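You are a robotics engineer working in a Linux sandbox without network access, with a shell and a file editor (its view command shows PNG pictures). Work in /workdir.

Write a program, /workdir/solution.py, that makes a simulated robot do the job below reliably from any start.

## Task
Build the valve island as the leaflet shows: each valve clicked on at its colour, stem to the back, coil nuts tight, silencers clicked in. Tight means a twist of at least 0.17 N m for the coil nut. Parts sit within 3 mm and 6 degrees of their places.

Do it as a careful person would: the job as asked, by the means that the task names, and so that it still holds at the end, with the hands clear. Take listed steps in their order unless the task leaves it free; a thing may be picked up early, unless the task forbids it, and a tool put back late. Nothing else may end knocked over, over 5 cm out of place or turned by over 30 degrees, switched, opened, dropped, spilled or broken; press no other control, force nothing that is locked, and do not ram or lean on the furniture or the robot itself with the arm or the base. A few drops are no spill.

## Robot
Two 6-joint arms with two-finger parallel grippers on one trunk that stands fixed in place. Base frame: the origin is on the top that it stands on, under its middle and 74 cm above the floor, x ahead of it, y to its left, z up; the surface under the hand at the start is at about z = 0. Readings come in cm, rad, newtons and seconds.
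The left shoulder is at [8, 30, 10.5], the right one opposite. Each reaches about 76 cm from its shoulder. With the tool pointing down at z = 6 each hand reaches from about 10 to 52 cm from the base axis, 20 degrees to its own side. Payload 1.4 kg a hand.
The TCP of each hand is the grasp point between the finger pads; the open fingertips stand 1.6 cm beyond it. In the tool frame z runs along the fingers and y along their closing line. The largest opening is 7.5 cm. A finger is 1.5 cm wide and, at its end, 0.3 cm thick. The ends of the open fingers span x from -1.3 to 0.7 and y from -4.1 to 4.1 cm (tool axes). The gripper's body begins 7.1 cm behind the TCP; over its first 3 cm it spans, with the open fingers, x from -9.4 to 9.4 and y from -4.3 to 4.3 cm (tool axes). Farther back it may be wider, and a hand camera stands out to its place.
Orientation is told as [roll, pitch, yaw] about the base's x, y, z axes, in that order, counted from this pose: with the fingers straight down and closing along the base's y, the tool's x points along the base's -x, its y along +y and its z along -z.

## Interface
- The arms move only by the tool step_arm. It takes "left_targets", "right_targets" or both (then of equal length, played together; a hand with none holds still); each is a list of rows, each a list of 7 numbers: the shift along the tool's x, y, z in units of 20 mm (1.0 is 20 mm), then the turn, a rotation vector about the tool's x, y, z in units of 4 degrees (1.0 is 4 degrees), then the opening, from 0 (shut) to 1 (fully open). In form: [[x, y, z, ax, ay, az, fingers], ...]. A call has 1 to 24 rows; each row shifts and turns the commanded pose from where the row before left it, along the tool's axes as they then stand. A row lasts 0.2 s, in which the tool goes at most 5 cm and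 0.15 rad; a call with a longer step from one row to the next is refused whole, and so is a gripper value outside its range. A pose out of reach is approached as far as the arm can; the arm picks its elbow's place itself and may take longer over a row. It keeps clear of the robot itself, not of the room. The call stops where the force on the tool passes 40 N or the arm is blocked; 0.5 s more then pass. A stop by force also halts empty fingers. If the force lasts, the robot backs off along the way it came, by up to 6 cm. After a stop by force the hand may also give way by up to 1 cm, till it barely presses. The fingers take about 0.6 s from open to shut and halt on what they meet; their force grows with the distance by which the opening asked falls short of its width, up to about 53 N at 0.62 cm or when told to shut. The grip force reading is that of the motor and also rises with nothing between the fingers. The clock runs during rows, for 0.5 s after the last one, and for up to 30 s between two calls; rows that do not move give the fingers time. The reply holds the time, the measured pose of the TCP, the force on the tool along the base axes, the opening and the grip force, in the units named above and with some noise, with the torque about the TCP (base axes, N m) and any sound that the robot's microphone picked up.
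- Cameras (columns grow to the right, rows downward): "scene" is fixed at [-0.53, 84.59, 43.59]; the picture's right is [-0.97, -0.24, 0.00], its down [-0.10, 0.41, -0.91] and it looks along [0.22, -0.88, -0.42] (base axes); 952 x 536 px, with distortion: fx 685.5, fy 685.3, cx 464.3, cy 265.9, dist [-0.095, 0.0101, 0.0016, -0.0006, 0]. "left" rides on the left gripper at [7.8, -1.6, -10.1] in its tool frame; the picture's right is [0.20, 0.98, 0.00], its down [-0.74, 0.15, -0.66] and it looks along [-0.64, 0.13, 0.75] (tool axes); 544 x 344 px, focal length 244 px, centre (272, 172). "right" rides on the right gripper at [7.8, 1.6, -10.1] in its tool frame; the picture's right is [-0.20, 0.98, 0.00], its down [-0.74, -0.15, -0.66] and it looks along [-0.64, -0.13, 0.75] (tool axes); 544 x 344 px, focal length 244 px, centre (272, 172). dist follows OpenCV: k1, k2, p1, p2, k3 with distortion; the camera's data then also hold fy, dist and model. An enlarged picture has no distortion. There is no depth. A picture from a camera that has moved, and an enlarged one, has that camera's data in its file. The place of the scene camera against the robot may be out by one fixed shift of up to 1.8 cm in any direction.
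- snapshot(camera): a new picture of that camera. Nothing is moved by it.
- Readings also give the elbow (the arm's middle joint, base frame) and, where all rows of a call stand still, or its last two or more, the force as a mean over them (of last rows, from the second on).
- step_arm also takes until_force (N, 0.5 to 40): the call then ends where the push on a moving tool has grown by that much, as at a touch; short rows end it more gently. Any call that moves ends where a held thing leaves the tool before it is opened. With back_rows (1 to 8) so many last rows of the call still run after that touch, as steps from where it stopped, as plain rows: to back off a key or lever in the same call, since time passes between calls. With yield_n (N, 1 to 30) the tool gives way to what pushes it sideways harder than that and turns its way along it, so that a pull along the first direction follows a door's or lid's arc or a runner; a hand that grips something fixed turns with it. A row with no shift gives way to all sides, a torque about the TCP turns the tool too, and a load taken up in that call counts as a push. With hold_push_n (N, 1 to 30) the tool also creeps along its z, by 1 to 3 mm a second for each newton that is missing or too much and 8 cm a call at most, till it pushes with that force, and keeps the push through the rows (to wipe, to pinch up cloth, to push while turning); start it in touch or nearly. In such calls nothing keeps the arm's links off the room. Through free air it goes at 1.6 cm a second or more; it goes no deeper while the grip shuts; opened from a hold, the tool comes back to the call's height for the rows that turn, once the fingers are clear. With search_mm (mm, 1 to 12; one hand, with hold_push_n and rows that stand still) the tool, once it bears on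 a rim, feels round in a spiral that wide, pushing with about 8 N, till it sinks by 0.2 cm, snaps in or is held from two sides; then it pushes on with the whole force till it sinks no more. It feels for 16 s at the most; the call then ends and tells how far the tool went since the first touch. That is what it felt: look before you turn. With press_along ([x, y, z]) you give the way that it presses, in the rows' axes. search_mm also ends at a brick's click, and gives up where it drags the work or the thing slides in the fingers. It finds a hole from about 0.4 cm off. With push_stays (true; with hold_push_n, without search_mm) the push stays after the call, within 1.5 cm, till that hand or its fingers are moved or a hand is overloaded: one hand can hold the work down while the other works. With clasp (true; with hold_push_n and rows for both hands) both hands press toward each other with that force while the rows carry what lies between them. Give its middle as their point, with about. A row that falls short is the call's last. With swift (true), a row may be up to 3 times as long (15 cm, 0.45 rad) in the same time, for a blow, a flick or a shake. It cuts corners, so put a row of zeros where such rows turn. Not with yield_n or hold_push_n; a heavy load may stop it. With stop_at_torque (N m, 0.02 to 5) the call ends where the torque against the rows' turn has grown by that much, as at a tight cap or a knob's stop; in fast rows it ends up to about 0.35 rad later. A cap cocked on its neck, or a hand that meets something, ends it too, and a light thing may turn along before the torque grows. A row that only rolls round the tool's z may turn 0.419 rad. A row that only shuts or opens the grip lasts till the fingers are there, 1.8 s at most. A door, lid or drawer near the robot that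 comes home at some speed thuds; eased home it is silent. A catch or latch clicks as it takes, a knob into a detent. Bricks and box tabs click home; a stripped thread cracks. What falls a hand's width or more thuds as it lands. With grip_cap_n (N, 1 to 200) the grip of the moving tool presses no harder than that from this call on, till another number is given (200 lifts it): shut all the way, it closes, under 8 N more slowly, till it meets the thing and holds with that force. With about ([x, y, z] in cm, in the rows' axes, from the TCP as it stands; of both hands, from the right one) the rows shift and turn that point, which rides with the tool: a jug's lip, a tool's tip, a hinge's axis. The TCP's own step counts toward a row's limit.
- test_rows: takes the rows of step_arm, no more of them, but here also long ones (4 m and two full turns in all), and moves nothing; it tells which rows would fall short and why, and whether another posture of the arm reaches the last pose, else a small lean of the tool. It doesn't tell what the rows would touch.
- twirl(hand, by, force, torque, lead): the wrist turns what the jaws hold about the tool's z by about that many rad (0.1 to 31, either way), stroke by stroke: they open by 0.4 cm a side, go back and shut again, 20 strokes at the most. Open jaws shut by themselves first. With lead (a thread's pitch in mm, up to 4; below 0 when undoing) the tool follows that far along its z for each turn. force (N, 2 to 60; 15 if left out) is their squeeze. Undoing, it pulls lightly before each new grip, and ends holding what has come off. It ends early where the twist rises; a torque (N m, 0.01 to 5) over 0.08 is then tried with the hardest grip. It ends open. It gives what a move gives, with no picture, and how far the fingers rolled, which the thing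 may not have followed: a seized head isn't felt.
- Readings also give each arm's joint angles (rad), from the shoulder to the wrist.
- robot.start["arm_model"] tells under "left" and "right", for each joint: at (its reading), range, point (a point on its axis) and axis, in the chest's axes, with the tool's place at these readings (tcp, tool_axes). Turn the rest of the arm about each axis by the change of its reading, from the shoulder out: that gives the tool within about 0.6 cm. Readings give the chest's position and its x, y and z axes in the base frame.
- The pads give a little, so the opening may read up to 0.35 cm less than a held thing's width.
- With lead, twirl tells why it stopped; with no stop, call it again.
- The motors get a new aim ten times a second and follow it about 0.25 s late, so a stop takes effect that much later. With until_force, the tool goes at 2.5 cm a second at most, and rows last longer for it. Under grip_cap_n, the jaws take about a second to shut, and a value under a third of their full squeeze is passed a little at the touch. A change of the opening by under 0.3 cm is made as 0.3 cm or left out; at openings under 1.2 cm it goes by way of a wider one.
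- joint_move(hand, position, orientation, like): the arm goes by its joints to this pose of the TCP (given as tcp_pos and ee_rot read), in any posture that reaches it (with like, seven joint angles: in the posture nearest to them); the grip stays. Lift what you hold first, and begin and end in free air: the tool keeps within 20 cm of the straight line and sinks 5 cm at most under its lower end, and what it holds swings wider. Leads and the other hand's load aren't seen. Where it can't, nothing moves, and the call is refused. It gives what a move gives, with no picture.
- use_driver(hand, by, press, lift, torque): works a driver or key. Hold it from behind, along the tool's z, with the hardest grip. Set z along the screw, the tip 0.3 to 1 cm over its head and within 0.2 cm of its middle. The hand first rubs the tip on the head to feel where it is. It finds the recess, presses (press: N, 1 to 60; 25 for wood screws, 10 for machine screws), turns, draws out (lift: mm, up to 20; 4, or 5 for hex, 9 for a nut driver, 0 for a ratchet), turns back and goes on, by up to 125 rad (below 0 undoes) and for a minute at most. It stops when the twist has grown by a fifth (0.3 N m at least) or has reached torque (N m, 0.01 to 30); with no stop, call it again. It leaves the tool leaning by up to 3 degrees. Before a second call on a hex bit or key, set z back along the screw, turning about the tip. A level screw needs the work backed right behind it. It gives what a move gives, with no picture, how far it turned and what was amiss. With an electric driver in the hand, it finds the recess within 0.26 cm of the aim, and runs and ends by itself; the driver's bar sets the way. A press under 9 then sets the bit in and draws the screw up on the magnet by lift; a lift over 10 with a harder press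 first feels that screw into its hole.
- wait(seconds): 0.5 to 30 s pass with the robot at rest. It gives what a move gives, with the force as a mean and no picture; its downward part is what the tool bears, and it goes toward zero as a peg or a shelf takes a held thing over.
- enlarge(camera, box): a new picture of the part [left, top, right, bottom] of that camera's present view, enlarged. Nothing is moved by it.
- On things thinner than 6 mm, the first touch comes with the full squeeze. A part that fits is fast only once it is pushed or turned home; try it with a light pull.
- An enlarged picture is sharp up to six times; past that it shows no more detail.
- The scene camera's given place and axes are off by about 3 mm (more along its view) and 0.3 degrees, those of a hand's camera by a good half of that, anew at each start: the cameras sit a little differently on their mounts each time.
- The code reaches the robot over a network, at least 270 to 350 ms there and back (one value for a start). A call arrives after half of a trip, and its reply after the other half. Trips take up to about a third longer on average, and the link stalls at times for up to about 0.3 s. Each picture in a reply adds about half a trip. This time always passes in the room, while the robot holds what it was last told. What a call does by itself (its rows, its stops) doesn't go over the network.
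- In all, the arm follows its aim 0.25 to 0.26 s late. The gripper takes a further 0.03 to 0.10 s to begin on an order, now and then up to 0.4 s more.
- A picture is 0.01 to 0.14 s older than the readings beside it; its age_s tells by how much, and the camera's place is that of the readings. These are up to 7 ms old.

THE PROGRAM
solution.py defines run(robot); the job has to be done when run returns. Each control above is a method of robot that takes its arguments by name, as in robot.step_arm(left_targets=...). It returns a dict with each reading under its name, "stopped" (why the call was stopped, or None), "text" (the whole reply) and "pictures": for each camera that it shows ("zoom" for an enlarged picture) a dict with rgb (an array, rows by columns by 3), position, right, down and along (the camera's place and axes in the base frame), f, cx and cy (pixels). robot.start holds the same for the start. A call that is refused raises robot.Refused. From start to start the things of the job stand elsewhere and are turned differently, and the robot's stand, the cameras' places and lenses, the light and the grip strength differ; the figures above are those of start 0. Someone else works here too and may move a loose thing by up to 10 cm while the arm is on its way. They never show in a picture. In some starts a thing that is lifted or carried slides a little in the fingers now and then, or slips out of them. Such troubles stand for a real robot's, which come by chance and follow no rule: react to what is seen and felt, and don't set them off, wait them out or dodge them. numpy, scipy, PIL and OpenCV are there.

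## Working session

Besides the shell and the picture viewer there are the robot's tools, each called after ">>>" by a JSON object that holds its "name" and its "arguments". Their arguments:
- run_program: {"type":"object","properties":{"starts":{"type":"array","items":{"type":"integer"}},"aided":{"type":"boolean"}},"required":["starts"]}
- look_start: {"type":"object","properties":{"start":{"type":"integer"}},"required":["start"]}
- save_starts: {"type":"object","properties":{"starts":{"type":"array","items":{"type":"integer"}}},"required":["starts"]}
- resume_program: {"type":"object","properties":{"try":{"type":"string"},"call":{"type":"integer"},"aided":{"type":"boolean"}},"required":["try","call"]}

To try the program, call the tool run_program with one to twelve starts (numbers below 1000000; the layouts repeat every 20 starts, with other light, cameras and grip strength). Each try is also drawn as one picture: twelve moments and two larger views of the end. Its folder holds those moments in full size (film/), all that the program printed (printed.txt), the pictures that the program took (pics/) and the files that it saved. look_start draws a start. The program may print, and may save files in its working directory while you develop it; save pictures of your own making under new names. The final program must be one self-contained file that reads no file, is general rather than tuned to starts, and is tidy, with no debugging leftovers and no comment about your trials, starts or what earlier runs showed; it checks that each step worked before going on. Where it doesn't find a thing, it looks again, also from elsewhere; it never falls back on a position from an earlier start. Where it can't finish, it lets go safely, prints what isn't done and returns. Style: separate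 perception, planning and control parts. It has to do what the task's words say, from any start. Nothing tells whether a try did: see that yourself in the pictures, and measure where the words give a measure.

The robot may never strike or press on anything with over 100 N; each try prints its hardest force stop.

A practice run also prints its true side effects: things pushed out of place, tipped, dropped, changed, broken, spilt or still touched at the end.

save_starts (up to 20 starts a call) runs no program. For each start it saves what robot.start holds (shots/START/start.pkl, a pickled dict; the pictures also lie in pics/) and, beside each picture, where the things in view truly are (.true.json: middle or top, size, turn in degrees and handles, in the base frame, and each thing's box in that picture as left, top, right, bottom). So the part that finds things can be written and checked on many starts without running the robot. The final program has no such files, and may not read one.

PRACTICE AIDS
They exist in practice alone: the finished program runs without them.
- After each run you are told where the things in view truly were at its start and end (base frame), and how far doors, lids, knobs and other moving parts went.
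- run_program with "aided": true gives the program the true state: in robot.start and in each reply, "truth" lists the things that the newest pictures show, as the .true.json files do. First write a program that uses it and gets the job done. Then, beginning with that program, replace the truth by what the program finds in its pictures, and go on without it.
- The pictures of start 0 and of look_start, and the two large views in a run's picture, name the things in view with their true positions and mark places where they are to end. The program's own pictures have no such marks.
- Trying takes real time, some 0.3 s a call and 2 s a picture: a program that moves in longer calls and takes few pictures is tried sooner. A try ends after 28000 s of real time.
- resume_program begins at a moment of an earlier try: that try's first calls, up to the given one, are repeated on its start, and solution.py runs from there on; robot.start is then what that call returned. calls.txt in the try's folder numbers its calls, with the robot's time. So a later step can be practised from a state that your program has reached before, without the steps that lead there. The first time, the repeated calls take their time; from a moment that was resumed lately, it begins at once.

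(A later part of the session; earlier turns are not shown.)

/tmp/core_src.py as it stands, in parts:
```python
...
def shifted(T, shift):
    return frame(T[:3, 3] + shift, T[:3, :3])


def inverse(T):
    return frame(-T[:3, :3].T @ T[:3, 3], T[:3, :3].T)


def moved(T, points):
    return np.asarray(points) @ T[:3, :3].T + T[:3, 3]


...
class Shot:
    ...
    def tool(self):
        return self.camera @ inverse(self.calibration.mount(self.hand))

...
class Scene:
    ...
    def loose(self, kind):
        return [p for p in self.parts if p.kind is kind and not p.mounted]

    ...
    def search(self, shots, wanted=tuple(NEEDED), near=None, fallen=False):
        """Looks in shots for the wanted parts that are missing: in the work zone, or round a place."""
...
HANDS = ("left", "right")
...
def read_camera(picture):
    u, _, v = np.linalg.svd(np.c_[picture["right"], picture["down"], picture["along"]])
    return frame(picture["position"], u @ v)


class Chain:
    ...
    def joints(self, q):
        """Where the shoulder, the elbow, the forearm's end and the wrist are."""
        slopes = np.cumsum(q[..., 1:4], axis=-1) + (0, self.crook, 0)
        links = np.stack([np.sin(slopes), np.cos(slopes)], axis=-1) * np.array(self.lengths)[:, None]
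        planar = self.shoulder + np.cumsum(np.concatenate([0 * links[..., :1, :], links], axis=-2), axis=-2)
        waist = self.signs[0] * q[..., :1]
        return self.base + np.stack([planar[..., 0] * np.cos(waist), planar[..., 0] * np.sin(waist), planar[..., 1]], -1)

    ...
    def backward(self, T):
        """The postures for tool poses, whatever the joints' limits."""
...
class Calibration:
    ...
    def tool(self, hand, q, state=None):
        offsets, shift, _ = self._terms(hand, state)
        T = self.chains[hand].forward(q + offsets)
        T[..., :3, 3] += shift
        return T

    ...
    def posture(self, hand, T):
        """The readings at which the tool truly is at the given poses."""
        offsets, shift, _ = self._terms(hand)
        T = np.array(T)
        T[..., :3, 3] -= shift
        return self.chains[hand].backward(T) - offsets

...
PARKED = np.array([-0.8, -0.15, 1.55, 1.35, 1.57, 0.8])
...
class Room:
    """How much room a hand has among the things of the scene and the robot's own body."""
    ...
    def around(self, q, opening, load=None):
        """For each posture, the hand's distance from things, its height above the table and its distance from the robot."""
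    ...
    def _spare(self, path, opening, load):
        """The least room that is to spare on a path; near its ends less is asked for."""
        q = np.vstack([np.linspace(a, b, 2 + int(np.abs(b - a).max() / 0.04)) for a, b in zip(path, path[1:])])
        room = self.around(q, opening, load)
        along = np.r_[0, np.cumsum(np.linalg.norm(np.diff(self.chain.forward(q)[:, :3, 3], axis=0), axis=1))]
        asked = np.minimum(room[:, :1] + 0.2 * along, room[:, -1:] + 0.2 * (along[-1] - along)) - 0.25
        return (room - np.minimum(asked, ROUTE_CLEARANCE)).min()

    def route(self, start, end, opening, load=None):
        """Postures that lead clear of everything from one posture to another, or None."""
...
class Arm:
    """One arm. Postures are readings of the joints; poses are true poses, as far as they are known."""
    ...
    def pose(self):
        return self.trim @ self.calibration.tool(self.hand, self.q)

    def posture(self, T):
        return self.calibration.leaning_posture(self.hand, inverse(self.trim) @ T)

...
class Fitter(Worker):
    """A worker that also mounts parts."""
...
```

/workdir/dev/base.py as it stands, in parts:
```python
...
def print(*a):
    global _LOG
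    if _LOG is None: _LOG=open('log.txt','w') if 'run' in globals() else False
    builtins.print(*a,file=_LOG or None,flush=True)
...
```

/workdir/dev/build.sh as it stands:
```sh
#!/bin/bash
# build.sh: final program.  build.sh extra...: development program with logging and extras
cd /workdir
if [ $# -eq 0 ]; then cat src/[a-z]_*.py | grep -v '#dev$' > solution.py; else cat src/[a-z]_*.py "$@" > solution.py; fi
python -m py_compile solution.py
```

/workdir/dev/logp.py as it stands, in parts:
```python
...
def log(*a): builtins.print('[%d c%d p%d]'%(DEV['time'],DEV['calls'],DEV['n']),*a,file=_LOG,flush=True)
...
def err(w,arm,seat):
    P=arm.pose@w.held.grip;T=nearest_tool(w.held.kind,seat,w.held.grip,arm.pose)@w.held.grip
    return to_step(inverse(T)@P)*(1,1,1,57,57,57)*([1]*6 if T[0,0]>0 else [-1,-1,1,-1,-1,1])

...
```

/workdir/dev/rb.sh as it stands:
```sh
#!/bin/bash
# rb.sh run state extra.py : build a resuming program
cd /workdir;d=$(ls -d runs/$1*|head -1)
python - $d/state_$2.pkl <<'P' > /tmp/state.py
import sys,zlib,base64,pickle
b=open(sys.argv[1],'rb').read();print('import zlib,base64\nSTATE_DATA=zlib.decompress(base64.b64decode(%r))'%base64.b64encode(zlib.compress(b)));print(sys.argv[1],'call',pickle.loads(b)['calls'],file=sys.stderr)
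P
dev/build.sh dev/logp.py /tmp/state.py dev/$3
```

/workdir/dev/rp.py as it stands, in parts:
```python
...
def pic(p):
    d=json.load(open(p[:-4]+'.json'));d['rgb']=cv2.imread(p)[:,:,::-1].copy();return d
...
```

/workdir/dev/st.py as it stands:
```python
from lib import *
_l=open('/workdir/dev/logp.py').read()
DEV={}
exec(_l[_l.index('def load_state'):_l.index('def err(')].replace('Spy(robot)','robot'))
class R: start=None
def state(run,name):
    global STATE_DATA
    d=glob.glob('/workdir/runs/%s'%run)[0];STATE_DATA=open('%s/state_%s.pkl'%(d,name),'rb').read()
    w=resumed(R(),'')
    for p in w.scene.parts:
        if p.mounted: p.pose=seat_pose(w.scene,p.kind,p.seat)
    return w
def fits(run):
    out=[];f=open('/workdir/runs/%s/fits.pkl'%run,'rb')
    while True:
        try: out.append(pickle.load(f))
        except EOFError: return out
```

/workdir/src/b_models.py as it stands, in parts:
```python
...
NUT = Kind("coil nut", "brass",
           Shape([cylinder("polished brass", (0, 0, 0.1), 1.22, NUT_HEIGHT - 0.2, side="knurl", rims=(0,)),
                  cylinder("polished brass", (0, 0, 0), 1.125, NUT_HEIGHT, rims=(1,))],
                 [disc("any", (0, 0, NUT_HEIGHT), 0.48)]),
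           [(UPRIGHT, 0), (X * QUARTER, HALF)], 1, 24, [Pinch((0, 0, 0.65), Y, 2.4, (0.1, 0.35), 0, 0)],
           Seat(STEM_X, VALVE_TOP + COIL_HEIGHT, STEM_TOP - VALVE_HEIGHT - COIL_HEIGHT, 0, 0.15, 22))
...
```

```bash
cd /workdir; grep -v "twist" runs/041_start29/log.txt | sed -n '/c337/,/c352/p;/STATE p11/,$p' | cut -c1-190 | head -90; grep -E "^ *(66[4-9]|67[01])\b" runs/041_start25/calls.txt | cut -c1-300
```

```text
[673 c337 p62]    STOPPED step_arm stopped in row 7 (right hand): the held thing left the tool; the commanded pose is now the measured one
[673 c337 p62] TROUBLE the right arm was stopped: stopped in row 7 (right hand): the held thing left the tool; the commanded pose is now the measured one
[675 c340 p63]   slid q 0.89 TRUTH [16.6, 7.9, 3.6] yaw 65.0 tilt 1 err [ 0.34 -0.04  0.61]
[679 c343 p64]   grip q 0.91 share 0.77 [-0.12 -0.02  0.23 -0.32  1.07 -0.13]
[696 c351 p65] find blue valve [17.12  9.75  0.  ] 1 0
[711 c357 p66] leaning 0.85 0.86 [-0.11 -0.17 -0.13]
[711 c357 p66] take blue valve left shift [-0.07 -0.01  0.  ] tilt 0 open 5.2 q 0.85 TRUTH [17.0, 9.8, 3.4] yaw 64.0 tilt 0 err [ 0.11  0.1  -0.06] -> -5.8
[722 c364 p66]   at grasp [ 0.05 -0.05 -0.14] width 3.15 3.2 57.6
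[726 c366 p67]   grip q 0.84 share 0.99 [-0.06  0.09 -0.1   0.13  0.03 -0.28]
[735 c370 p68]   grip q 0.84 share 0.99 [-0.04  0.03  0.02 -0.05  0.47  0.09]
[742 c375 p69]   grip q 0.84 share 0.99 [ 0.    0.   -0.01 -0.01 -0.16 -0.02]
[742 c375 p69]   over [-0.02 -0.08  1.15 -0.02  0.49  0.19] TRUTH [29.3, -8.0, 7.5] yaw -90.0 tilt 0 err [-0.13 -0.06 -0.  ]
[754 c381 p69]   entered [-0.18 -0.12  0.56 -0.35  0.46 -0.26] [-0.4, -0.1, 3.8]
[756 c382 p69]    push 10 [-0.22 -0.11  0.37] [-1.2, -1.1, 11.3] False
[758 c383 p69]    push 13 [-0.25 -0.09  0.32] [-1.1, -0.3, 15.4] False
[760 c384 p69]    push 16 [-0.23 -0.05  0.05] [-0.6, -0.7, 17.7] False
[761 c385 p69]    push 19 [-0.26 -0.02 -0.03] [-0.6, -0.2, 19.0] False
[763 c386 p69]    TEXT heard: snap
[763 c386 p69]    push 22 [-0.32  0.04 -0.39] [-1.6, 1.7, 21.7] True
[770 c390 p70]   off seat blue valve q 0.84 0.84 share 0.98 [ 0.01 -0.02  0.04  0.21  0.41 -0.07] TRUTH [29.2, -8.0, 6.4] yaw -90.0 tilt 0 err [ 0.01 -0.02 -0.01]
[770 c390 p70] STATE p6
[790 c397 p71] take coil right shift [-0.04  0.02 -0.14] tilt 7 open 4.8 q 0.91 TRUTH [23.2, -22.2, 1.4] yaw -114.0 tilt 0 err [-0.01 -0.11 -0.16] -> -5.8
[797 c402 p71]   at grasp [0.1  0.04 0.08] width 2.74 2.8 57.7
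[800 c404 p72]   grip q 0.95 share 0.99 [ 0.01 -0.06  0.1  -0.04  0.09  0.06]
[804 c407 p73]   grip q 0.91 share 0.99 [-0.   -0.01  0.03  0.12 -0.31  0.08]
[812 c412 p74]   grip q 0.89 share 0.99 [ 0.01  0.01 -0.01  0.01 -0.03  0.04]
[812 c412 p74]   over [-0.07  0.2   3.98 -0.03 -0.16  0.22] TRUTH [30.0, -7.8, 11.6] yaw -90.0 tilt 0 err [ 0.1   0.02 -0.22]
[823 c418 p74]   entered [ 0.06 -0.16  2.56 -0.89  0.12  0.02] [0.9, 0.0, 1.3]
[834 c424 p75]   off seat coil q 0.74 0.79 share 0.90 [ 0.01 -0.06 -0.1  -0.24  0.36 -0.51] TRUTH [30.2, -8.1, 7.4] yaw -90.0 tilt 0 err [ 0.    0.05 -0.1 ]
[834 c424 p75] STATE p7
[839 c427 p76] take coil right shift [ 0.08 -0.14 -0.16] tilt 14 open 4.8 q 0.92 TRUTH [28.8, -21.6, 1.4] yaw -100.0 tilt 0 err [ 0.12 -0.16 -0.18] -> 0.0
[845 c432 p76]   at grasp [0.14 0.02 0.1 ] width 2.72 2.8 57.6
[848 c434 p77]   grip q 0.94 share 0.99 [ 0.15 -0.04  0.07  0.49 -0.03 -0.09]
[853 c437 p78]   grip q 0.92 share 0.99 [-0.01 -0.01  0.02 -0.12 -0.27  0.01]
[860 c442 p79]   grip q 0.89 share 0.99 [ 0.01  0.   -0.03  0.11 -0.18 -0.01]
[860 c442 p79]   over [ 0.04  0.17  4.23  0.23 -0.3   0.26] TRUTH [30.1, -2.0, 11.7] yaw -90.0 tilt 0 err [ 0.11 -0.02 -0.07]
[867 c445 p79]   entered [ 0.09 -0.1   2.41 -1.05  0.25 -0.14] [-0.9, -1.6, 1.3]
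[878 c451 p80]   off seat coil q 0.73 0.72 share 0.90 [ 0.01  0.02 -0.09  0.   -0.04 -0.07] TRUTH [30.1, -2.1, 7.4] yaw -90.0 tilt 0 err [ 0.09 -0.07 -0.09]
[878 c451 p80] STATE p8
[893 c457 p81] take coil left shift [-0.05 -0.01  0.08] tilt 15 open 4.8 q 0.92 TRUTH [10.6, -13.2, 1.4] yaw 176.0 tilt 0 err [-0.15 -0.17  0.05] -> 5.8
[900 c462 p81]   at grasp [ 0.   -0.07  0.08] width 2.74 2.8 57.9
[903 c464 p82]   grip q 0.88 share 0.98 [-0.04  0.14 -0.14  0.27  0.21 -0.36]
[910 c467 p83]   grip q 0.89 share 0.98 [ 0.07 -0.01  0.26 -0.21 -3.24  0.19]
[916 c471 p84]   grip q 0.92 share 0.98 [ 0.04 -0.01 -0.01 -0.17 -1.55 -0.01]
[916 c471 p84]   over [ 0.14  0.13  4.21  0.17 -2.02  0.31] TRUTH [30.2, 3.7, 11.7] yaw -90.0 tilt 2 err [ 0.15  0.03 -0.09]
[926 c476 p84]   entered [ 0.11  0.2   2.24  1.11  0.38 -0.08] [-0.7, -0.8, 1.1]
[937 c482 p85]   off seat coil q 0.74 0.75 share 0.90 [ 0.01 -0.04 -0.02  0.28 -0.24  0.04] TRUTH [30.2, 3.6, 7.4] yaw -90.0 tilt 0 err [ 0.09 -0.04 -0.02]
[937 c482 p85] STATE p9
[947 c485 p86] take coil nut left shift [0.12 0.19 0.02] tilt 0 open 4.4 q 0.83 TRUTH [24.3, 23.6, 0.7] yaw -73.0 tilt 0 err [ 0.08  0.18 -0.03] -> 5.8
[953 c490 p86]   at grasp [ 0.04  0.07 -0.03] width 2.11 2.4 58.2
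[956 c492 p87]   grip q 0.84 share 0.94 [ 0.13  0.09 -0.06  0.03  0.3  -0.  ]
[961 c495 p88]   grip q 0.86 share 0.94 [ 0.01 -0.   -0.    0.17  0.03 -0.  ]
[968 c500 p89]   grip q 0.84 share 0.94 [0.   0.01 0.   0.1  0.29 0.  ]
[968 c500 p89]   over [-0.05 -0.14  1.08 -0.2   0.67 -0.  ] TRUTH [30.1, 3.5, 10.4] yaw -112.0 tilt 1 err [0.06 0.05 0.13]
[980 c506 p89]   entered [ 0.    0.08  0.64  0.29 -0.42  0.  ] [1.8, -1.1, 9.6]
[990 c511 p90]   grip q 0.90 share 0.95 [-0.02  0.   -0.03  0.5   0.71 -0.  ]
[990 c511 p90]   started 59 [-0.1  -0.09  0.65] TRUTH [30.2, 3.6, 10.0] yaw 82.0 tilt 0 err [ 0.01 -0.08  0.1 ]
[997 c515 p91]   off seat coil nut q 0.89 0.89 share 1.00 [ 0.02 -0.01  0.6   0.62  0.12 -0.02] TRUTH [30.2, 3.6, 10.0] yaw 82.0 tilt 0 err [ 0.12 -0.01  0.05]
[1253 c592 p92] tighten left 82 True [0.   0.   0.18 0.26 0.28 0.36 0.35] 6.238873769202296
[1253 c593 p93]   off seat coil nut q 0.89 0.89 share 1.00 [ 0.02 -0.02  0.03 -0.1  -0.21  0.  ] TRUTH [30.2, 3.6, 9.5] yaw -130.0 tilt 0 err [ 0.11 -0.01 -0.02]
[1253 c594 p94]   off seat coil q 0.86 0.87 share 0.50 [-0.04 -0.04 -0.09 -0.3   0.54 -1.13] TRUTH [30.2, 3.6, 7.4] yaw -91.0 tilt 0 err [ 0.07 -0.02 -0.09]
[1253 c594 p94] STATE p10
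[1267 c598 p95] take coil nut left shift [-0.07 -0.04  0.  ] tilt 0 open 4.4 q 0.82 TRUTH [40.1, 27.5, 0.7] yaw -48.0 tilt 0 err [ 0.09  0.21 -0.06] -> 0.0
[1273 c603 p95]   at grasp [ 0.03  0.09 -0.01] width 2.25 2.4 58.4
[1276 c605 p96]   grip q 0.87 share 0.97 [ 0.04  0.1  -0.    0.05  0.65 -0.  ]
[1282 c608 p97]   grip q 0.88 share 0.97 [ 0.05 -0.02 -0.08 -0.01  0.11 -0.  ]
[1289 c613 p98]   grip q 0.87 share 0.97 [ 0.02 -0.   -0.02 -0.16  0.24  0.  ]
[1289 c613 p98]   over [-0.29  0.14  1.24  0.24  0.23 -0.  ] TRUTH [30.0, -2.3, 10.6] yaw -20.0 tilt 0 err [ 0.02 -0.08  0.09]
[1297 c617 p98]   entered [ 0.    0.09  0.59  0.22 -0.17  0.  ] [-1.1, 0.8, 7.3]
[1308 c622 p99]   grip q 0.86 share 0.95 [-0.1   0.01  0.05  0.34  1.47  0.  ]
[1308 c622 p99]   started 63 [-0.05 -0.21  0.62] TRUTH [30.2, -2.3, 10.0] yaw 175.0 tilt 1 err [ 0.02 -0.13  0.07]
[1315 c626 p100]   off seat coil nut q 0.84 0.84 share 1.00 [ 0.02 -0.04  0.59  0.63  0.21  0.02] TRUTH [30.2, -2.2, 10.0] yaw 175.0 tilt 1 err [ 0.11 -0.06  0.04]
[1586 c704 p101] tighten right 82 True [0.   0.   0.38 0.38] 6.318451240748246
[1586 c705 p102]   off seat coil nut q 0.90 0.91 share 1.00 [ 0.    0.    0.02 -0.58  0.22 -0.01] TRUTH [30.2, -2.2, 9.4] yaw -40.0 tilt 0 err [ 0.1  -0.02  0.07]
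[1586 c706 p103]   off seat coil q 0.77 0.77 share 0.48 [-0.07  0.01 -0.15 -0.31 -0.3  -0.88] TRUTH [30.2, -2.2, 7.4] yaw -91.0 tilt 0 err [ 0.01 -0.01 -0.15]
[1586 c706 p103] STATE p11
[1586 c706 p103] STATE p11
[1598 c710 p104] take coil nut right shift [0.2  0.07 0.06] tilt 0 open 4.4 q 0.75 TRUTH [15.4, 16.1, 0.7] yaw -77.0 tilt 0 err [0.08 0.03 0.  ] -> -5.8
[1598 c710 p104] take coil nut right shift [0.2  0.07 0.06] tilt 0 open 4.4 q 0.75 TRUTH [15.4, 16.1, 0.7] yaw -77.0 tilt 0 err [0.08 0.03 0.  ] -> -5.8
[1610 c718 p104]   at grasp [-0.22 -0.34 -0.04] width 2.12 2.4 57.0
[1610 c718 p104]   at grasp [-0.22 -0.34 -0.04] width 2.12 2.4 57.0
[1612 c720 p105]   grip q 0.90 share 0.93 [-0.08 -0.05 -0.32 -0.17  0.65 -0.  ]
[1612 c720 p105]   grip q 0.90 share 0.93 [-0.08 -0.05 -0.32 -0.17  0.65 -0.  ]
[1618 c723 p106]   grip q 0.89 share 0.92 [ 0.01  0.01 -0.02 -0.24  0.43  0.  ]
[1618 c723 p106]   grip q 0.89 share 0.92 [ 0.01  0.01 -0.02 -0.24  0.43  0.  ]
[1625 c728 p107]   grip q 0.89 share 0.92 [ 0.01  0.01  0.   -0.08  0.08  0.  ]
[1625 c728 p107]   grip q 0.89 share 0.92 [ 0.01  0.01  0.   -0.08  0.08  0.  ]
[1625 c728 p107]   over [-0.02  0.02  0.66  0.07  0.94 -0.  ] TRUTH [30.2, -8.0, 10.1] yaw -52.0 tilt 0 err [ 0.06 -0.04  0.01]
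[1625 c728 p107]   over [-0.02  0.02  0.66  0.07  0.94 -0.  ] TRUTH [30.2, -8.0, 10.1] yaw -52.0 tilt 0 err [ 0.06 -0.04  0.01]
[1633 c732 p107]   entered [ 0.07 -0.04  0.52 -0.16  0.06  0.  ] [1.8, 1.3, 10.0]
664 1539.3 s step_arm
665 1540.8 s step_arm
666 1543.3 s step_arm
667 1543.7 s enlarge
668 1550.8 s test_rows
669 1556.5 s step_arm
670 1561.7 s step_arm
671 1562.0 s enlarge
```

```bash
cd /workdir; sed -n '/c732 p107/,$p' runs/041_start29/log.txt | cut -c1-190 | head -75
```

```text
[1633 c732 p107]   entered [ 0.07 -0.04  0.52 -0.16  0.06  0.  ] [1.8, 1.3, 10.0]
[1640 c736 p108]   grip q 0.86 share 0.94 [-0.01  0.   -0.02  0.02  1.89 -0.  ]
[1640 c736 p108]   started 33 [ 0.06 -0.13  0.58] TRUTH [30.3, -8.2, 10.0] yaw -143.0 tilt 2 err [0.03 0.   0.03]
[1646 c740 p109]   off seat coil nut q 0.78 0.77 share 1.00 [ 0.08 -0.01  0.61  0.19  0.5   0.03] TRUTH [30.3, -8.1, 10.0] yaw -143.0 tilt 1 err [0.05 0.04 0.06]
[1673 c748 p110]    twist 0.08 False 0.63 lead 0.033 2.16 [ 0.16 -0.14  0.69]
[1677 c749 p110]    twist 0.06 False 0.91 lead 0.035 2.16 [-0.03 -0.26  0.58]
[1699 c755 p110]    twist 0.07 False 1.27 lead 0.031 2.16 [ 0.02 -0.13  0.93]
[1703 c756 p110]    twist 0.05 False 1.55 lead 0.039 2.16 [-0.04 -0.23  0.81]
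[1724 c761 p110]    twist 0.05 False 1.92 lead 0.033 2.16 [-0.   -0.12  0.88]
[1729 c762 p110]    twist 0.06 False 2.20 lead 0.033 2.16 [-0.03 -0.2   0.81]
[1750 c767 p110]    twist 0.05 False 2.56 lead 0.033 2.14 [ 0.13 -0.08  0.74]
[1754 c768 p110]    twist 0.09 False 2.84 lead 0.034 2.14 [-0.04 -0.26  0.66]
[1775 c773 p110]    twist 0.08 False 3.21 lead 0.030 2.16 [ 0.04 -0.14  0.76]
[1779 c774 p110]    twist 0.11 False 3.49 lead 0.032 2.16 [-0.08 -0.16  0.66]
[1800 c779 p110]    twist 0.07 False 3.85 lead 0.030 2.14 [ 0.2  -0.07  0.55]
[1805 c780 p110]    twist 0.05 False 4.13 lead 0.029 2.14 [-0.04 -0.3   0.44]
[1826 c785 p110]    twist 0.06 False 4.50 lead 0.028 2.14 [ 0.14 -0.16  0.56]
[1830 c786 p110]    twist 0.07 False 4.77 lead 0.027 2.14 [-0.04 -0.3   0.48]
[1858 c795 p110]    twist 0.11 False 5.14 lead 0.025 2.14 [ 0.2  -0.16  0.45]
[1862 c796 p110]    twist 0.11 False 5.42 lead 0.036 2.14 [ 0.01 -0.39  0.33]
[1887 c805 p110]    twist 0.07 False 5.51 lead 0.019 2.14 [-0.1  -0.11  0.05]
[1890 c806 p110]    twist 0.06 False 5.61 lead 0.020 2.14 [-0.06 -0.1   0.05]
[1892 c807 p110]    twist 0.10 False 5.71 lead 0.022 2.14 [ 0.09 -0.15  0.03]
[1894 c808 p110]    twist 0.06 False 5.80 lead 0.020 2.14 [ 0.17 -0.2   0.  ]
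[1897 c809 p110]    twist 0.06 False 5.90 lead 0.020 2.14 [ 0.13 -0.28 -0.03]
[1899 c810 p110]    twist 0.07 False 5.99 lead 0.021 2.14 [ 0.13 -0.45 -0.06]
[1902 c811 p110]    twist 0.08 False 6.06 lead 0.025 2.14 [-0.06 -0.37 -0.08]
[1926 c820 p110]    twist 0.09 False 6.16 lead 0.020 2.14 [-0.17  0.   -0.02]
[1928 c821 p110]    twist 0.22 True 6.25 lead 0.039 2.14 [-0.03 -0.03  0.02]
[1931 c823 p110]    twist 0.25 True 6.26 lead 0.035 2.12 [-0.05 -0.02  0.01]
[1932 c824 p110]    twist 0.27 True 6.27 lead 0.035 2.12 [-0.01 -0.02  0.01]
[1933 c825 p110]    twist 0.26 True 6.28 lead 0.037 2.12 [-0.05 -0.02  0.01]
[1935 c826 p110]    twist 0.30 True 6.29 lead 0.040 2.12 [ 0.01 -0.04  0.01]
[1936 c827 p110]    twist 0.35 True 6.29 lead 0.044 2.12 [-0.03 -0.04  0.  ]
[1937 c828 p110]    twist 0.29 True 6.30 lead 0.045 2.12 [ 0.02 -0.07  0.01]
[1938 c829 p110]    twist 0.33 True 6.31 lead 0.046 2.12 [ 0.02 -0.07  0.01]
[1940 c830 p110]    twist 0.35 True 6.32 lead 0.046 2.12 [-0.02 -0.04 -0.01]
[1941 c831 p110]    twist 0.33 True 6.33 lead 0.048 2.12 [ 0.03 -0.07 -0.01]
[1942 c832 p110]    twist 0.38 True 6.33 lead 0.049 2.12 [ 0.02 -0.08 -0.  ]
[1944 c833 p110]    twist 0.41 True 6.34 lead 0.048 2.12 [ 0.03 -0.05 -0.01]
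[1949 c836 p110] tighten right 82 True [0.   0.   0.18 0.2  0.19 0.23 0.28 0.22 0.26 0.28 0.26 0.31 0.34] 6.342324482212027
[1949 c837 p111]   off seat coil nut q 0.87 0.87 share 1.00 [-0.02  0.    0.02 -0.07  0.01  0.01] TRUTH [30.2, -8.0, 9.5] yaw -97.0 tilt 0 err [ 0.04 -0.05 -0.03]
[1949 c838 p112]   off seat coil q 0.29 0.48 share 0.42 [ 0.12  0.35 -0.58 -1.52  1.74  4.91] TRUTH [30.2, -8.1, 7.4] yaw -66.0 tilt 0 err [ 0.22  0.43 -0.58]
[1956 c843 p114]   off seat coil q 0.39 0.38 share 0.53 [ 0.05 -0.03  0.25  0.31  0.19  9.37] TRUTH [30.2, -8.1, 7.4] yaw -66.0 tilt 0 err [0.1  0.02 0.25]
[1961 c847 p116]   off seat coil q 0.25 0.32 share 0.35 [ 0.17  0.38 -0.11 -1.69  0.58  4.32] TRUTH [30.2, -8.1, 7.4] yaw -66.0 tilt 0 err [ 0.22  0.48 -0.12]
[1983 c857 p117]    STOPPED step_arm stopped in row 19 (right hand): the held thing left the tool; the commanded pose is now the measured one
[1983 c857 p117] TROUBLE the right arm was stopped: stopped in row 19 (right hand): the held thing left the tool; the commanded pose is now the measured one
[1988 c862 p118]   off seat coil nut q 0.77 0.78 share 1.00 [-0.1   0.06  0.14  0.21 -1.13 -0.73] TRUTH [30.0, -8.0, 9.5] yaw -95.0 tilt 2 err [0.12 0.01 0.09]
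[2007 c869 p119]    twist 0.15 False 6.44 lead 0.017 2.29 [ 0.1  -0.09  0.69]
[2010 c870 p119]    twist 0.33 True 6.53 lead 0.047 2.27 [0.02 0.27 0.71]
[2012 c872 p119]    twist 0.50 True 6.54 lead 0.065 2.27 [0.06 0.14 0.71]
[2014 c873 p119]    twist 0.44 True 6.55 lead 0.053 2.27 [0.08 0.31 0.71]
[2019 c876 p119] tighten right 82 True [0.   0.   0.38 0.32] 6.549225908231491
[2019 c877 p120]   off seat coil nut q 0.81 0.82 share 1.00 [-0.05  0.04  0.2  -1.07 -0.76 -0.08] TRUTH [30.1, -7.8, 9.6] yaw -97.0 tilt 2 err [ 0.07 -0.18  0.05]
[2019 c878 p121]   off seat coil q 0.33 0.54 share 0.46 [ 0.01  0.06 -0.21 -1.27  0.29 24.03] TRUTH [30.1, -7.9, 7.5] yaw -66.0 tilt 2 err [ 0.14 -0.05 -0.31]
[2025 c882 p123]   off seat coil q 0.21 0.74 share 0.48 [ 0.1   0.03 -0.13 -1.25 -1.42 24.08] TRUTH [30.1, -7.9, 7.5] yaw -66.0 tilt 2 err [ 0.19 -0.09 -0.23]
[2042 c890 p124]    STOPPED step_arm stopped in row 8 (right hand): the held thing left the tool; the commanded pose is now the measured one
[2042 c890 p124] TROUBLE the right arm was stopped: stopped in row 8 (right hand): the held thing left the tool; the commanded pose is now the measured one
[2048 c895 p125]   off seat coil nut q 0.24 0.74 share 1.00 [-0.23  0.74  0.44 -6.94 -2.21  0.05] TRUTH [30.0, -7.2, 9.7] yaw -96.0 tilt 8 err [-0.02 -0.02  0.18]
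[2048 c895 p125] TROUBLE a coil nut is not on its stem
[2052 c898 p126] find coil nut [29.98 -7.22  0.  ] 1 1
[2056 c901 p127] find coil nut [29.98  1.78  0.  ] 1 1
[2061 c904 p128] find coil nut [ 29.98 -16.22   0.  ] 1 1
[2066 c907 p129] find coil nut [38.98 -7.22  0.  ] 1 1
[2071 c910 p130] find coil nut [20.98 -7.22  0.  ] 1 1
[2076 c913 p131] find coil nut [44.25 -2.28  0.  ] 1 1
[2083 c916 p132] find coil nut [22.25 -2.21  0.  ] 1 1
[2095 c921 p133] find coil nut [44.32 17.72  0.  ] 1 1
[2100 c924 p134] find coil nut [22.32 17.79  0.  ] 1 1
[2113 c930 p135] find coil nut [ 44.18 -22.28   0.  ] 1 1
[2118 c933 p136] find coil nut [ 22.18 -22.21   0.  ] 1 1
[2131 c939 p137] find coil nut [44.36 30.72  0.  ] 1 1
[2136 c942 p138] find coil nut [22.36 30.79  0.  ] 1 1
[2144 c947 p139] find coil nut [ 44.13 -35.28   0.  ] 1 1
[2149 c950 p140] find coil nut [ 22.13 -35.21   0.  ] 1 1
```

```bash
cd /workdir/dev; cat > h5.py <<'E'
from rp import *
w=state('041_start25','p11');sc=w.scene;cal=w.calibration
def qof(n): 
    p=pic(glob.glob('/workdir/runs/041_start25/pics/%d_*.png'%n)[0]);return cal.chains['right'].backward(read_camera(p)@inverse(cal.mounts['right']))
a,b=qof(667),qof(671);print(a,b)
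nut=sc.loose(NUT)[0];nut.grip=inverse(cal.tool('right',a))@shifted(nut.pose,2.8*Z)
room=Room(sc,'right',dict.fromkeys(HANDS,PARKED));load=moved(nut.grip,NUT.shape.skin)
path=room.route(a,b,2.2,load);print(path,room._spare(np.vstack([a,path]),2.2,load))
P=np.vstack([a,path]);q=np.vstack([np.linspace(x,y,2+int(np.abs(y-x).max()/.12)) for x,y in zip(P,P[1:])])
r=room.around(q,2.2,load);J=cal.chains['right'].joints(q)
for i in range(len(q)): print(q[i],cal.tool('right',q[i])[:3,3],r[:,i],'elbow',J[i,1],'fore',J[i,2],'wrist',J[i,3])
E
python h5.py; grep -l slacken *.py
```

```text
final_fallback.pyTraceback (most recent call last):
  File "/workdir/dev/h5.py", line 5, in <module>
    a,b=qof(667),qof(671);print(a,b)
        ~~~^^^^^
  File "/workdir/dev/h5.py", line 4, in qof
    p=pic(glob.glob('/workdir/runs/041_start25/pics/%d_*.png'%n)[0]);return cal.chains['right'].backward(read_camera(p)@inverse(cal.mounts['right']))
          ~~~~~~~~~~~~~~~~~~~~~~~~~~~~~~~~~~~~~~~~~~~~~~~~~~~~~~^^^
IndexError: list index out of range
```

```bash
cd /workdir/dev; ls ../runs/041_start25/pics | tail -8; ls ../runs/041_start25/pics | wc -l; sed -i "s#p=pic(glob.glob('/workdir/runs/041_start25/pics/%d_\*.png'%n)\[0\])#p=[d for d in F if d['n']==n][0]['pic']#; s/qof(667),qof(671)/qof(99),qof(100)/; s/^def qof/F=fits('041_start25')\ndef qof/" h5.py; python h5.py
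```

```text
984_left.json
984_left.png
987_left.json
987_left.png
988_zoom.json
988_zoom.png
989_left.json
989_left.png
318
[ 1.811  0.731  1.18   1.127  1.704 -1.886] [0.64  0.198 1.669 1.335 1.495 0.343]
[[ 1.811  0.738  0.929  1.37   1.704 -1.886]
 [ 0.64   0.199  1.549  1.454  1.495  0.343]
 [ 0.64   0.198  1.669  1.335  1.495  0.343]] -0.4835618806875539
[ 1.811  0.731  1.18   1.127  1.704 -1.886] [ 2.    16.87   4.293] [1.086 2.59  0.226] elbow [  1.314 -10.949  30.171] fore [-4.664 13.424 27.661] wrist [-4.847 14.17  20.301]
[ 1.811  0.733  1.096  1.208  1.704 -1.886] [ 1.958 17.04   6.294] [1.003 4.591 0.262] elbow [  1.304 -10.905  30.131] fore [-4.704 13.585 29.663] wrist [-4.886 14.331 22.302]
[ 1.811  0.735  1.013  1.289  1.704 -1.886] [ 1.956 17.048  8.299] [1.156 6.596 1.117] elbow [  1.293 -10.861  30.09 ] fore [-4.703 13.585 31.667] wrist [-4.886 14.331 24.307]
[ 1.811  0.738  0.929  1.37   1.704 -1.886] [ 1.994 16.897 10.294] [1.382 8.591 1.389] elbow [  1.282 -10.818  30.049] fore [-4.664 13.424 33.661] wrist [-4.847 14.17  26.301]
[ 1.811  0.738  0.929  1.37   1.704 -1.886] [ 1.994 16.897 10.294] [1.382 8.591 1.389] elbow [  1.282 -10.818  30.049] fore [-4.664 13.424 33.661] wrist [-4.847 14.17  26.301]
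[ 1.75   0.709  0.962  1.375  1.693 -1.768] [ 5.087 15.886 10.585] [2.371 8.877 1.936] elbow [  2.574 -11.117  30.545] fore [-1.87  13.46  34.051] wrist [-1.995 14.153 26.684]
[ 1.688  0.681  0.995  1.379  1.682 -1.651] [ 7.98  14.647 10.864] [3.    9.154 2.236] elbow [  3.812 -11.513  31.025] fore [ 0.89  13.305 34.425] wrist [ 0.815 13.941 27.052]
[ 1.626  0.653  1.027  1.384  1.671 -1.534] [10.652 13.211 11.131] [3.    9.424 1.664] elbow [  4.989 -12.002  31.489] fore [ 3.601 12.964 34.782] wrist [ 3.569 13.539 27.404]
[ 1.565  0.624  1.06   1.388  1.66  -1.416] [13.089 11.612 11.388] [3.    9.684 1.949] elbow [  6.097 -12.576  31.935] fore [ 6.251 12.441 35.122] wrist [ 6.254 12.954 27.739]
[ 1.503  0.596  1.093  1.393  1.649 -1.299] [15.284  9.885 11.638] [3.    9.917 3.015] elbow [  7.13  -13.229  32.365] fore [ 8.826 11.745 35.445] wrist [ 8.857 12.192 28.058]
[ 1.441  0.567  1.125  1.397  1.638 -1.182] [17.232  8.063 11.881] [ 3.    10.148  4.681] elbow [  8.081 -13.952  32.776] fore [11.315 10.883 35.75 ] wrist [11.365 11.264 28.359]
[ 1.38   0.539  1.158  1.401  1.627 -1.065] [18.936  6.182 12.119] [ 3.    10.379  6.759] elbow [  8.946 -14.737  33.17 ] fore [13.707  9.863 36.037] wrist [13.767 10.178 28.644]
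[ 1.318  0.511  1.191  1.406  1.616 -0.947] [20.403  4.274 12.353] [ 3.    10.61   9.098] elbow [  9.719 -15.576  33.546] fore [15.99   8.696 36.306] wrist [16.054  8.944 28.91 ]
[ 1.256  0.482  1.223  1.41   1.605 -0.83 ] [21.643  2.367 12.584] [ 2.888 10.843 11.594] elbow [ 10.398 -16.46   33.903] fore [18.157  7.39  36.556] wrist [18.216  7.573 29.158]
[ 1.195  0.454  1.256  1.415  1.594 -0.713] [22.673  0.489 12.811] [ 1.537 11.073 11.293] elbow [ 10.979 -17.379  34.241] fore [20.197  5.958 36.788] wrist [20.244  6.077 29.388]
[ 1.133  0.426  1.288  1.419  1.583 -0.595] [23.51  -1.337 13.035] [ 1.256 11.299 10.078] elbow [ 11.461 -18.325  34.56 ] fore [22.104  4.409 37.   ] wrist [22.131  4.467 29.6  ]
[ 1.071  0.397  1.321  1.423  1.572 -0.478] [24.177 -3.093 13.255] [ 1.498 11.525  8.947] elbow [ 11.841 -19.287  34.859] fore [23.87   2.757 37.193] wrist [23.87   2.756 29.792]
[ 1.01   0.369  1.354  1.428  1.561 -0.361] [24.697 -4.765 13.47 ] [ 1.738 11.75   8.042] elbow [ 12.121 -20.257  35.139] fore [25.491  1.012 37.366] wrist [25.457  0.958 29.966]
[ 0.948  0.34   1.386  1.432  1.55  -0.243] [25.092 -6.341 13.68 ] [ 1.873 11.973  7.415] elbow [ 12.301 -21.224  35.4  ] fore [26.962 -0.812 37.519] wrist [26.887 -0.916 30.12 ]
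[ 0.886  0.312  1.419  1.437  1.539 -0.126] [25.389 -7.818 13.883] [ 2.112 12.186  7.112] elbow [ 12.382 -22.179  35.64 ] fore [28.278 -2.703 37.652] wrist [28.156 -2.852 30.254]
[ 0.825  0.284  1.452  1.441  1.528 -0.009] [25.609 -9.195 14.077] [ 2.367 12.37   7.154] elbow [ 12.366 -23.114  35.86 ] fore [29.438 -4.649 37.765] wrist [29.264 -4.837 30.369]
[0.763 0.255 1.484 1.445 1.517 0.109] [ 25.775 -10.475  14.26 ] [ 2.594 12.546  7.536] elbow [ 12.257 -24.019  36.059] fore [30.44  -6.636 37.858] wrist [30.209 -6.857 30.464]
[0.701 0.227 1.517 1.45  1.506 0.226] [ 25.906 -11.664  14.43 ] [ 3.    12.713  8.221] elbow [ 12.058 -24.886  36.238] fore [31.284 -8.652 37.93 ] wrist [30.99  -8.9   30.539]
[0.64  0.199 1.549 1.454 1.495 0.343] [ 26.02  -12.774  14.584] [ 3.    12.869  9.158] elbow [ 11.775 -25.707  36.396] fore [ 31.97  -10.684  37.981] wrist [ 31.61  -10.952  30.594]
[0.64  0.199 1.549 1.454 1.495 0.343] [ 26.02  -12.774  14.584] [ 3.    12.869  9.158] elbow [ 11.775 -25.707  36.396] fore [ 31.97  -10.684  37.981] wrist [ 31.61  -10.952  30.594]
[0.64  0.198 1.669 1.335 1.495 0.343] [ 26.009 -12.782  11.584] [0.258 9.869 9.665] elbow [ 11.767 -25.713  36.398] fore [ 31.97  -10.684  34.981] wrist [ 31.61  -10.952  27.594]
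```

```bash
cd /workdir; sed -n 1,60p runs/041_start32/log.txt | cut -c1-190; grep -B6 -A6 "not gripped" runs/041_start1/log.txt | cut -c1-190; grep -B3 -A3 "TROUBLE the coil nut is not where\|TROUBLE the coil is not where" runs/041_start{1,32,5}/log.txt | grep -E "locate|find|take" | cut -c1-220
```

```text
[135 c52 p18] survey ['left', 'right'] [False, True, True, False, False, False, True, True, True, False, True, True, False, False, True, True, True, True]
[135 c52 p18] STATE survey
[166 c55 p19] take gasket left shift [ 0.55 -0.56  0.09] tilt 0 open 5.0 q 0.91 TRUTH [48.2, 8.8, 1.6] yaw -90.0 tilt 0 err [ 0.31 -0.64  0.08] -> 5.8
[184 c63 p19]   at grasp [ 0.84 -0.32  0.14] width 2.16 3.0 15.1
[184 c63 p19] TROUBLE the gasket was not gripped well
[192 c69 p20] leaning 0.18 0.29 [ 6.84 32.56  7.63]
[192 c69 p20] locate failed 0.18 1.00 [48.51  8.16  1.68] TRUTH [48.5, 9.9, 2.1] yaw -29.0 tilt 90 err [ 0.01 -1.74 -0.42]
[192 c69 p20] TROUBLE the gasket is not where it was
[202 c73 p21] find gasket [48.51  8.16  0.  ] 1 1
[206 c76 p22] find gasket [48.51 17.16  0.  ] 1 1
[211 c79 p23] find gasket [48.51 -0.84  0.  ] 1 1
[221 c83 p24] find gasket [57.51  8.16  0.  ] 1 1
[227 c86 p25] find gasket [39.51  8.16  0.  ] 1 1
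[235 c89 p26] find gasket [44.1  -2.29  0.  ] 1 0
[251 c94 p27] take gasket right shift [0.27 0.07 0.02] tilt 14 open 5.0 q 0.92 TRUTH [48.3, -3.1, 1.6] yaw -92.0 tilt 0 err [ 0.12 -0.03  0.01] -> 5.8
[262 c101 p27]   at grasp [ 0.02 -0.06 -0.43] width 2.94 3.0 14.9
[265 c103 p28]   grip q 0.78 share 0.99 [-0.19  0.04 -0.68  0.59  0.29 -1.91]
[271 c106 p29]   grip q 0.78 share 0.99 [-0.01 -0.03  0.01  0.68 -0.2   0.47]
[280 c111 p29] TROUBLE the gasket cannot be mounted from its grip
[283 c114 p30] find gasket [ 38.   -29.36   0.  ] 1 0
[297 c119 p31] take gasket left shift [ 0.34 -0.4   0.05] tilt 14 open 5.0 q 0.94 TRUTH [48.2, 2.8, 1.6] yaw -90.0 tilt 0 err [ 0.13 -0.46  0.05] -> 5.8
[308 c126 p31]   at grasp [ 0.08 -0.04  0.02] width 2.94 3.0 13.5
[310 c128 p32]   grip q 0.79 share 0.97 [ 0.03 -0.11 -0.09  1.04  0.63 -0.58]
[315 c131 p33]   grip q 0.89 share 0.97 [ 0.01  0.02 -0.01  1.1  -0.19 -0.08]
[322 c136 p34]   grip q 0.89 share 0.97 [ 0.03  0.01 -0.03  0.56 -0.07 -0.06]
[322 c136 p34]   over [-0.02 -0.14  1.69 -0.7  -0.26  0.14] TRUTH [29.2, 3.5, 4.5] yaw -90.0 tilt 1 err [ 0.01 -0.2  -0.01]
[328 c139 p34]   entered [-0.14  0.1   0.45  0.42  0.3  -0.17] [-1.8, 1.8, 4.5]
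[334 c143 p35]   off seat gasket q 0.97 0.96 share 0.96 [-0.02  0.03 -0.01  0.23 -0.02 -0.18] TRUTH [29.2, 3.6, 2.8] yaw -90.0 tilt 0 err [ 0.01 -0.13 -0.01]
[334 c143 p35] STATE p1
[351 c149 p36] leaning 0.00 0.01 [21.84 -1.62  1.89]
[351 c149 p36] locate failed 0.00 1.00 [ 45.56 -26.87   0.2 ] TRUTH [37.7, -29.3, 0.2] yaw -91.0 tilt 0 err [ 7.86  2.43 -0.  ]
[351 c149 p36] TROUBLE the gasket is not where it was
[358 c154 p37] find gasket [ 45.56 -26.87   0.  ] 1 1
[364 c157 p38] find gasket [ 45.56 -17.87   0.  ] 1 1
[370 c160 p39] find gasket [ 45.56 -35.87   0.  ] 1 1
[379 c164 p40] find gasket [ 54.56 -26.87   0.  ] 1 1
[384 c167 p41] find gasket [ 36.56 -26.87   0.  ] 1 1
[389 c170 p42] find gasket [44.22 -2.37  0.  ] 1 0
[412 c177 p43] leaning 0.05 0.23 [ 0.91 31.49 12.28]
[412 c177 p43] locate failed 0.05 1.00 [49.42 11.98  0.78] TRUTH [48.5, 9.9, 2.1] yaw -29.0 tilt 90 err [ 0.92  2.08 -1.32]
[412 c177 p43] TROUBLE the gasket is not where it was
[416 c180 p44] find gasket [49.42 11.98  0.  ] 1 0
[428 c184 p45] leaning 0.30 0.91 [-37.49   0.54   0.32]
[428 c184 p45] take gasket left shift [-0.06  0.19 -0.19] tilt 37 open 7.5 q 0.91 TRUTH [48.2, 12.1, 1.1] yaw 90.0 tilt 142 err [ 0.01 -0.28 -0.26] -> 0.0
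[428 c184 p45] TROUBLE the gasket has moved
[437 c188 p46] leaning 0.86 0.93 [ 0.11  0.31 -0.38]
[437 c188 p46] take gasket left shift [-0.09  0.21 -0.  ] tilt 37 open 7.5 q 0.86 TRUTH [48.2, 12.1, 1.1] yaw 90.0 tilt 142 err [-0.08 -0.07 -0.26] -> 0.0
[447 c194 p46]   at grasp [-0.13 -0.12 -0.33] width 5.57 5.6 10.4
[450 c196 p47]   grip q 0.85 share 0.99 [-0.17 -0.12 -0.28 -0.09  0.59 -0.05]
[455 c199 p48]   grip q 0.84 share 1.00 [ 0.    0.02 -0.   -0.01  0.43  0.06]
[462 c204 p49]   grip q 0.83 share 1.00 [0.   0.02 0.01 0.08 0.1  0.04]
[462 c204 p49]   over [ 0.14 -0.21  1.66 -0.43 -0.18  0.32] TRUTH [29.4, -2.5, 4.5] yaw 90.0 tilt 179 err [-0.04 -0.11 -0.04]
[470 c208 p49]   entered [-0.11  0.05  0.36  0.12  0.37 -0.4 ] [-2.1, 2.9, 4.3]
[476 c212 p50]   off seat gasket q 0.94 0.95 share 0.97 [-0.01  0.01 -0.04  0.02  0.2  -0.17] TRUTH [29.2, -2.2, 2.8] yaw 90.0 tilt 180 err [ 0.   -0.21 -0.04]
[476 c212 p50] STATE p2
[490 c218 p51] leaning 0.81 0.84 [ 0.23 -0.37  0.06]
[490 c218 p51] take gasket right shift [ 0.16 -0.01 -0.08] tilt 0 open 7.5 q 0.81 TRUTH [37.7, -29.3, 0.2] yaw -91.0 tilt 0 err [ 0.14  0.01 -0.09] -> -5.8
[501 c225 p51]   at grasp [ 0.06  0.04 -0.42] width 5.57 5.6 17.0
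[504 c227 p52]   grip q 0.88 share 1.00 [-0.05 -0.03 -0.25  0.17 -1.37 -0.18]
[515 c231 p53]   grip q 0.85 share 1.00 [ 0.02  0.02 -0.07  0.03  1.05  0.04]
[1851 c796 p115]    TEXT heard: snap
[1851 c796 p115]    push 10 [-0.02  0.15 -0.13] [0.4, -2.4, 14.0] True
[1858 c800 p116]   off seat silencer q 0.90 0.90 share 0.99 [ 0.02  0.02  0.03 -0.07 -0.28  0.  ] TRUTH [24.2, 7.0, 3.7] yaw -119.0 tilt 0 err [ 0.37 -0.4   0.03]
[1858 c800 p116] STATE p13
[1863 c803 p117] take silencer left shift [ 0.35 -0.04  0.02] tilt 0 open 2.5 q 0.83 TRUTH [39.3, 5.3, 0.9] yaw -106.0 tilt 91 err [ 0.47 -0.27  0.05] -> None
[1875 c811 p117]   at grasp [ 0.04 -0.12  1.01] width 0.0 1.8 42.5
[1875 c811 p117] TROUBLE the silencer was not gripped well
[1905 c822 p118] leaning 0.86 0.86 [ -5.11 -19.61   0.1 ]
[1905 c822 p118] take silencer right shift [-0.49  0.17 -0.  ] tilt 10 open 5.7 q 0.86 TRUTH [38.9, 5.4, 0.9] yaw 168.0 tilt 91 err [ 0.38 -0.19  0.04] -> None
[1915 c829 p118]   at grasp [ 0.01  0.03 -0.08] width 4.89 5.0 59.4
[1917 c831 p119]   grip q 0.87 share 0.99 [-0.1  -0.2  -0.11 -0.19 -0.1   0.06]
[1923 c834 p120]   grip q 0.86 share 0.99 [-0.02 -0.    0.02 -0.24 -0.04 -0.31]
[1950 c846 p121] leaning 0.73 0.77 [-21.92  -0.6   -0.18]
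runs/041_start1/log.txt-[1463 c647 p99] locate failed 0.10 1.00 [21.5  -8.07  0.65] TRUTH [22.0, -7.5, 0.7] yaw 23.0 tilt 0 err [-0.5  -0.57 -0.05]
runs/041_start1/log.txt-[1469 c650 p100] find coil nut [21.5  -8.07  0.  ] 1 0
runs/041_start1/log.txt-[1476 c653 p101] take coil nut left shift [0.08 0.37 0.05] tilt 0 open 4.4 q 0.81 TRUTH [22.0, -7.5, 0.7] yaw 23.0 tilt 0 err [ 0.65 -0.57  0.01] -> 5.8
runs/041_start32/log.txt-[1392 c631 p107] locate failed 0.00 1.00 [45.01 18.45  0.63] TRUTH [51.5, 23.7, 0.7] yaw -12.0 tilt 0 err [-6.49 -5.25 -0.07]
runs/041_start32/log.txt-[1396 c634 p108] find coil nut [45.01 18.45  0.  ] 1 1
runs/041_start32/log.txt-[1402 c637 p109] find coil nut [45.01 27.45  0.  ] 1 0
runs/041_start32/log.txt-[1410 c640 p110] take coil nut left shift [ 0.1  -0.18 -0.05] tilt 0 open 4.4 q 0.82 TRUTH [51.5, 23.7, 0.7] yaw -12.0 tilt 0 err [-0.09 -0.14 -0.11] -> 0.0
runs/041_start5/log.txt-[624 c310 p63] locate failed 0.00 1.00 [32.88 -5.27  1.36] TRUTH [36.6, -0.9, 1.4] yaw -162.0 tilt 0 err [-3.72 -4.37 -0.04]
runs/041_start5/log.txt-[628 c313 p64] find coil [32.88 -5.27  0.  ] 1 0
runs/041_start5/log.txt-[633 c316 p65] take coil right shift [-0.03 -0.05 -0.15] tilt 0 open 4.8 q 0.90 TRUTH [36.6, -0.9, 1.4] yaw -162.0 tilt 0 err [ 0.1  -0.34 -0.19] -> -5.8
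```

```bash
cd /workdir/dev; cat > h6.py <<'E'
import glob,re,numpy as np
M=[]
for f in sorted(glob.glob('/workdir/runs/04[1-9]*/log.txt')+glob.glob('/workdir/runs/039*/log.txt')):
    L=open(f).read().split('\n')
    for i,l in enumerate(L):
        m=re.search(r'c(\d+) .*at grasp \[(.*?)\] width (\S+) (\S+)',l)
        if m:
            v=np.array(m[2].split(),float);t=[x for x in L[:i] if ' take ' in x][-1];c0=int(re.search(r' c(\d+)',t)[1]);M.append(v)
            if np.hypot(*v[:2])>.33 or abs(v[2])>.45: print(f.split('/')[3],v,m[3],m[4],'calls',int(m[1])-c0,re.sub(r'shift.*?\]|err.*?\]','',t)[:130])
M=np.array(M);print(len(M),np.percentile(np.hypot(M[:,0],M[:,1]),[50,90,99]),np.percentile(M[:,2],[1,10,50,90,99]))
M=[]
for f in sorted(glob.glob('/workdir/runs/04[1-9]*/log.txt')):
    for l in open(f):
        m=re.search(r'twist.*\[(.*?)\]',l)
        if m: M.append(np.array(m[1].split(),float))
M=np.array(M);print(len(M),np.percentile(np.hypot(M[:,0],M[:,1]),[50,90,99,100]),np.percentile(M[:,2],[0,1,3,10,50,90,99]))
E
python h6.py
```

```text
039_start24 [ 0.57 -0.34  0.46] 2.92 3.0 calls 7 [281 c124 p30] take gasket left  tilt 15 open 3.7 q 0.85 TRUTH [48.2, 2.8, 1.6] yaw -90.0 tilt 0  -> -5.8
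039_start24 [-0.25 -0.23 -0.11] 1.66 1.8 calls 7 [1853 c772 p109] take silencer right  tilt 7 open 3.8 q 0.82 TRUTH [48.2, -9.2, 2.9] yaw -90.0 tilt 0  -> 10.85
039_start5 [ 0.51 -0.4   0.08] 2.94 3.0 calls 7 [210 c83 p24] take gasket left  tilt 0 open 5.0 q 0.85 TRUTH [43.2, 3.8, 1.6] yaw -90.0 tilt 0  -> 0.0
041_start1 [ 0.04 -0.12  1.01] 0.0 1.8 calls 8 [1863 c803 p117] take silencer left  tilt 0 open 2.5 q 0.83 TRUTH [39.3, 5.3, 0.9] yaw -106.0 tilt 91  -> None
041_start21 [ 0.34 -0.01  0.24] 3.13 3.2 calls 8 [409 c202 p45] take yellow valve left  tilt 0 open 5.2 q 0.79 TRUTH [38.6, 36.9, 3.4] yaw 169.0 tilt 0  -> 0.0
041_start25 [ 0.26 -0.18  0.55] 2.13 2.4 calls 8 [1529 c657 p98] take coil nut right  tilt 7 open 4.4 q 0.72 TRUTH [2.9, 16.5, 0.7] yaw -3.0 tilt 0  -> -5.8
041_start29 [-0.22 -0.34 -0.04] 2.12 2.4 calls 8 [1598 c710 p104] take coil nut right  tilt 0 open 4.4 q 0.75 TRUTH [15.4, 16.1, 0.7] yaw -77.0 tilt 0  -> -5.8
041_start32 [ 0.84 -0.32  0.14] 2.16 3.0 calls 8 [166 c55 p19] take gasket left  tilt 0 open 5.0 q 0.91 TRUTH [48.2, 8.8, 1.6] yaw -90.0 tilt 0  -> 5.8
390 [0.09433981 0.15149177 0.34727746] [-0.3755 -0.151   0.      0.17    0.3355]
993 [0.17204651 0.36739575 0.57914573 0.70384657] [-0.08    0.0092  0.3276  0.46    0.64    0.95    1.14  ]
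```

```bash
cd /workdir/dev; cat e8.py; cat > e15.py <<'E'
_play0=Arm._play
def _play1(self,aims,**o):
    _play0(self,aims,**o);log('    play',len(aims),'pos',self.pose[:3,3],'q',(self.q*1000).round(),'lead',((self.chain.backward(self.aim)-self.q)*1000).round(),'first',((self.chain.backward(aims[0])-self.q)*1000).round(),'F',self.reply[self.hand+'_ft_force'])
Arm._play=_play1
_settle0=Arm.settle
def _settle1(self,T,*a,**k):
    log('  settle to',T[:3,3],(self.posture(T)*1000).round(),'fr',(self.friction.state.T*1000).round().tolist());return _settle0(self,T,*a,**k)
Arm.settle=_settle1
def _stop(self,*a): raise SystemExit
Fitter.mount=_stop;Fitter.recover=_stop
_run1=run
def run(robot):
    try: _run1(robot)
    except SystemExit: pass
E
./rb.sh 041_start32 survey e15.py
```

```text
def prepare(job):
    sc=job.scene
    for p in sc.parts:
        if p.mounted: p.pose=seat_pose(sc,p.kind,p.seat)runs/041_start32/state_survey.pkl call 52
```

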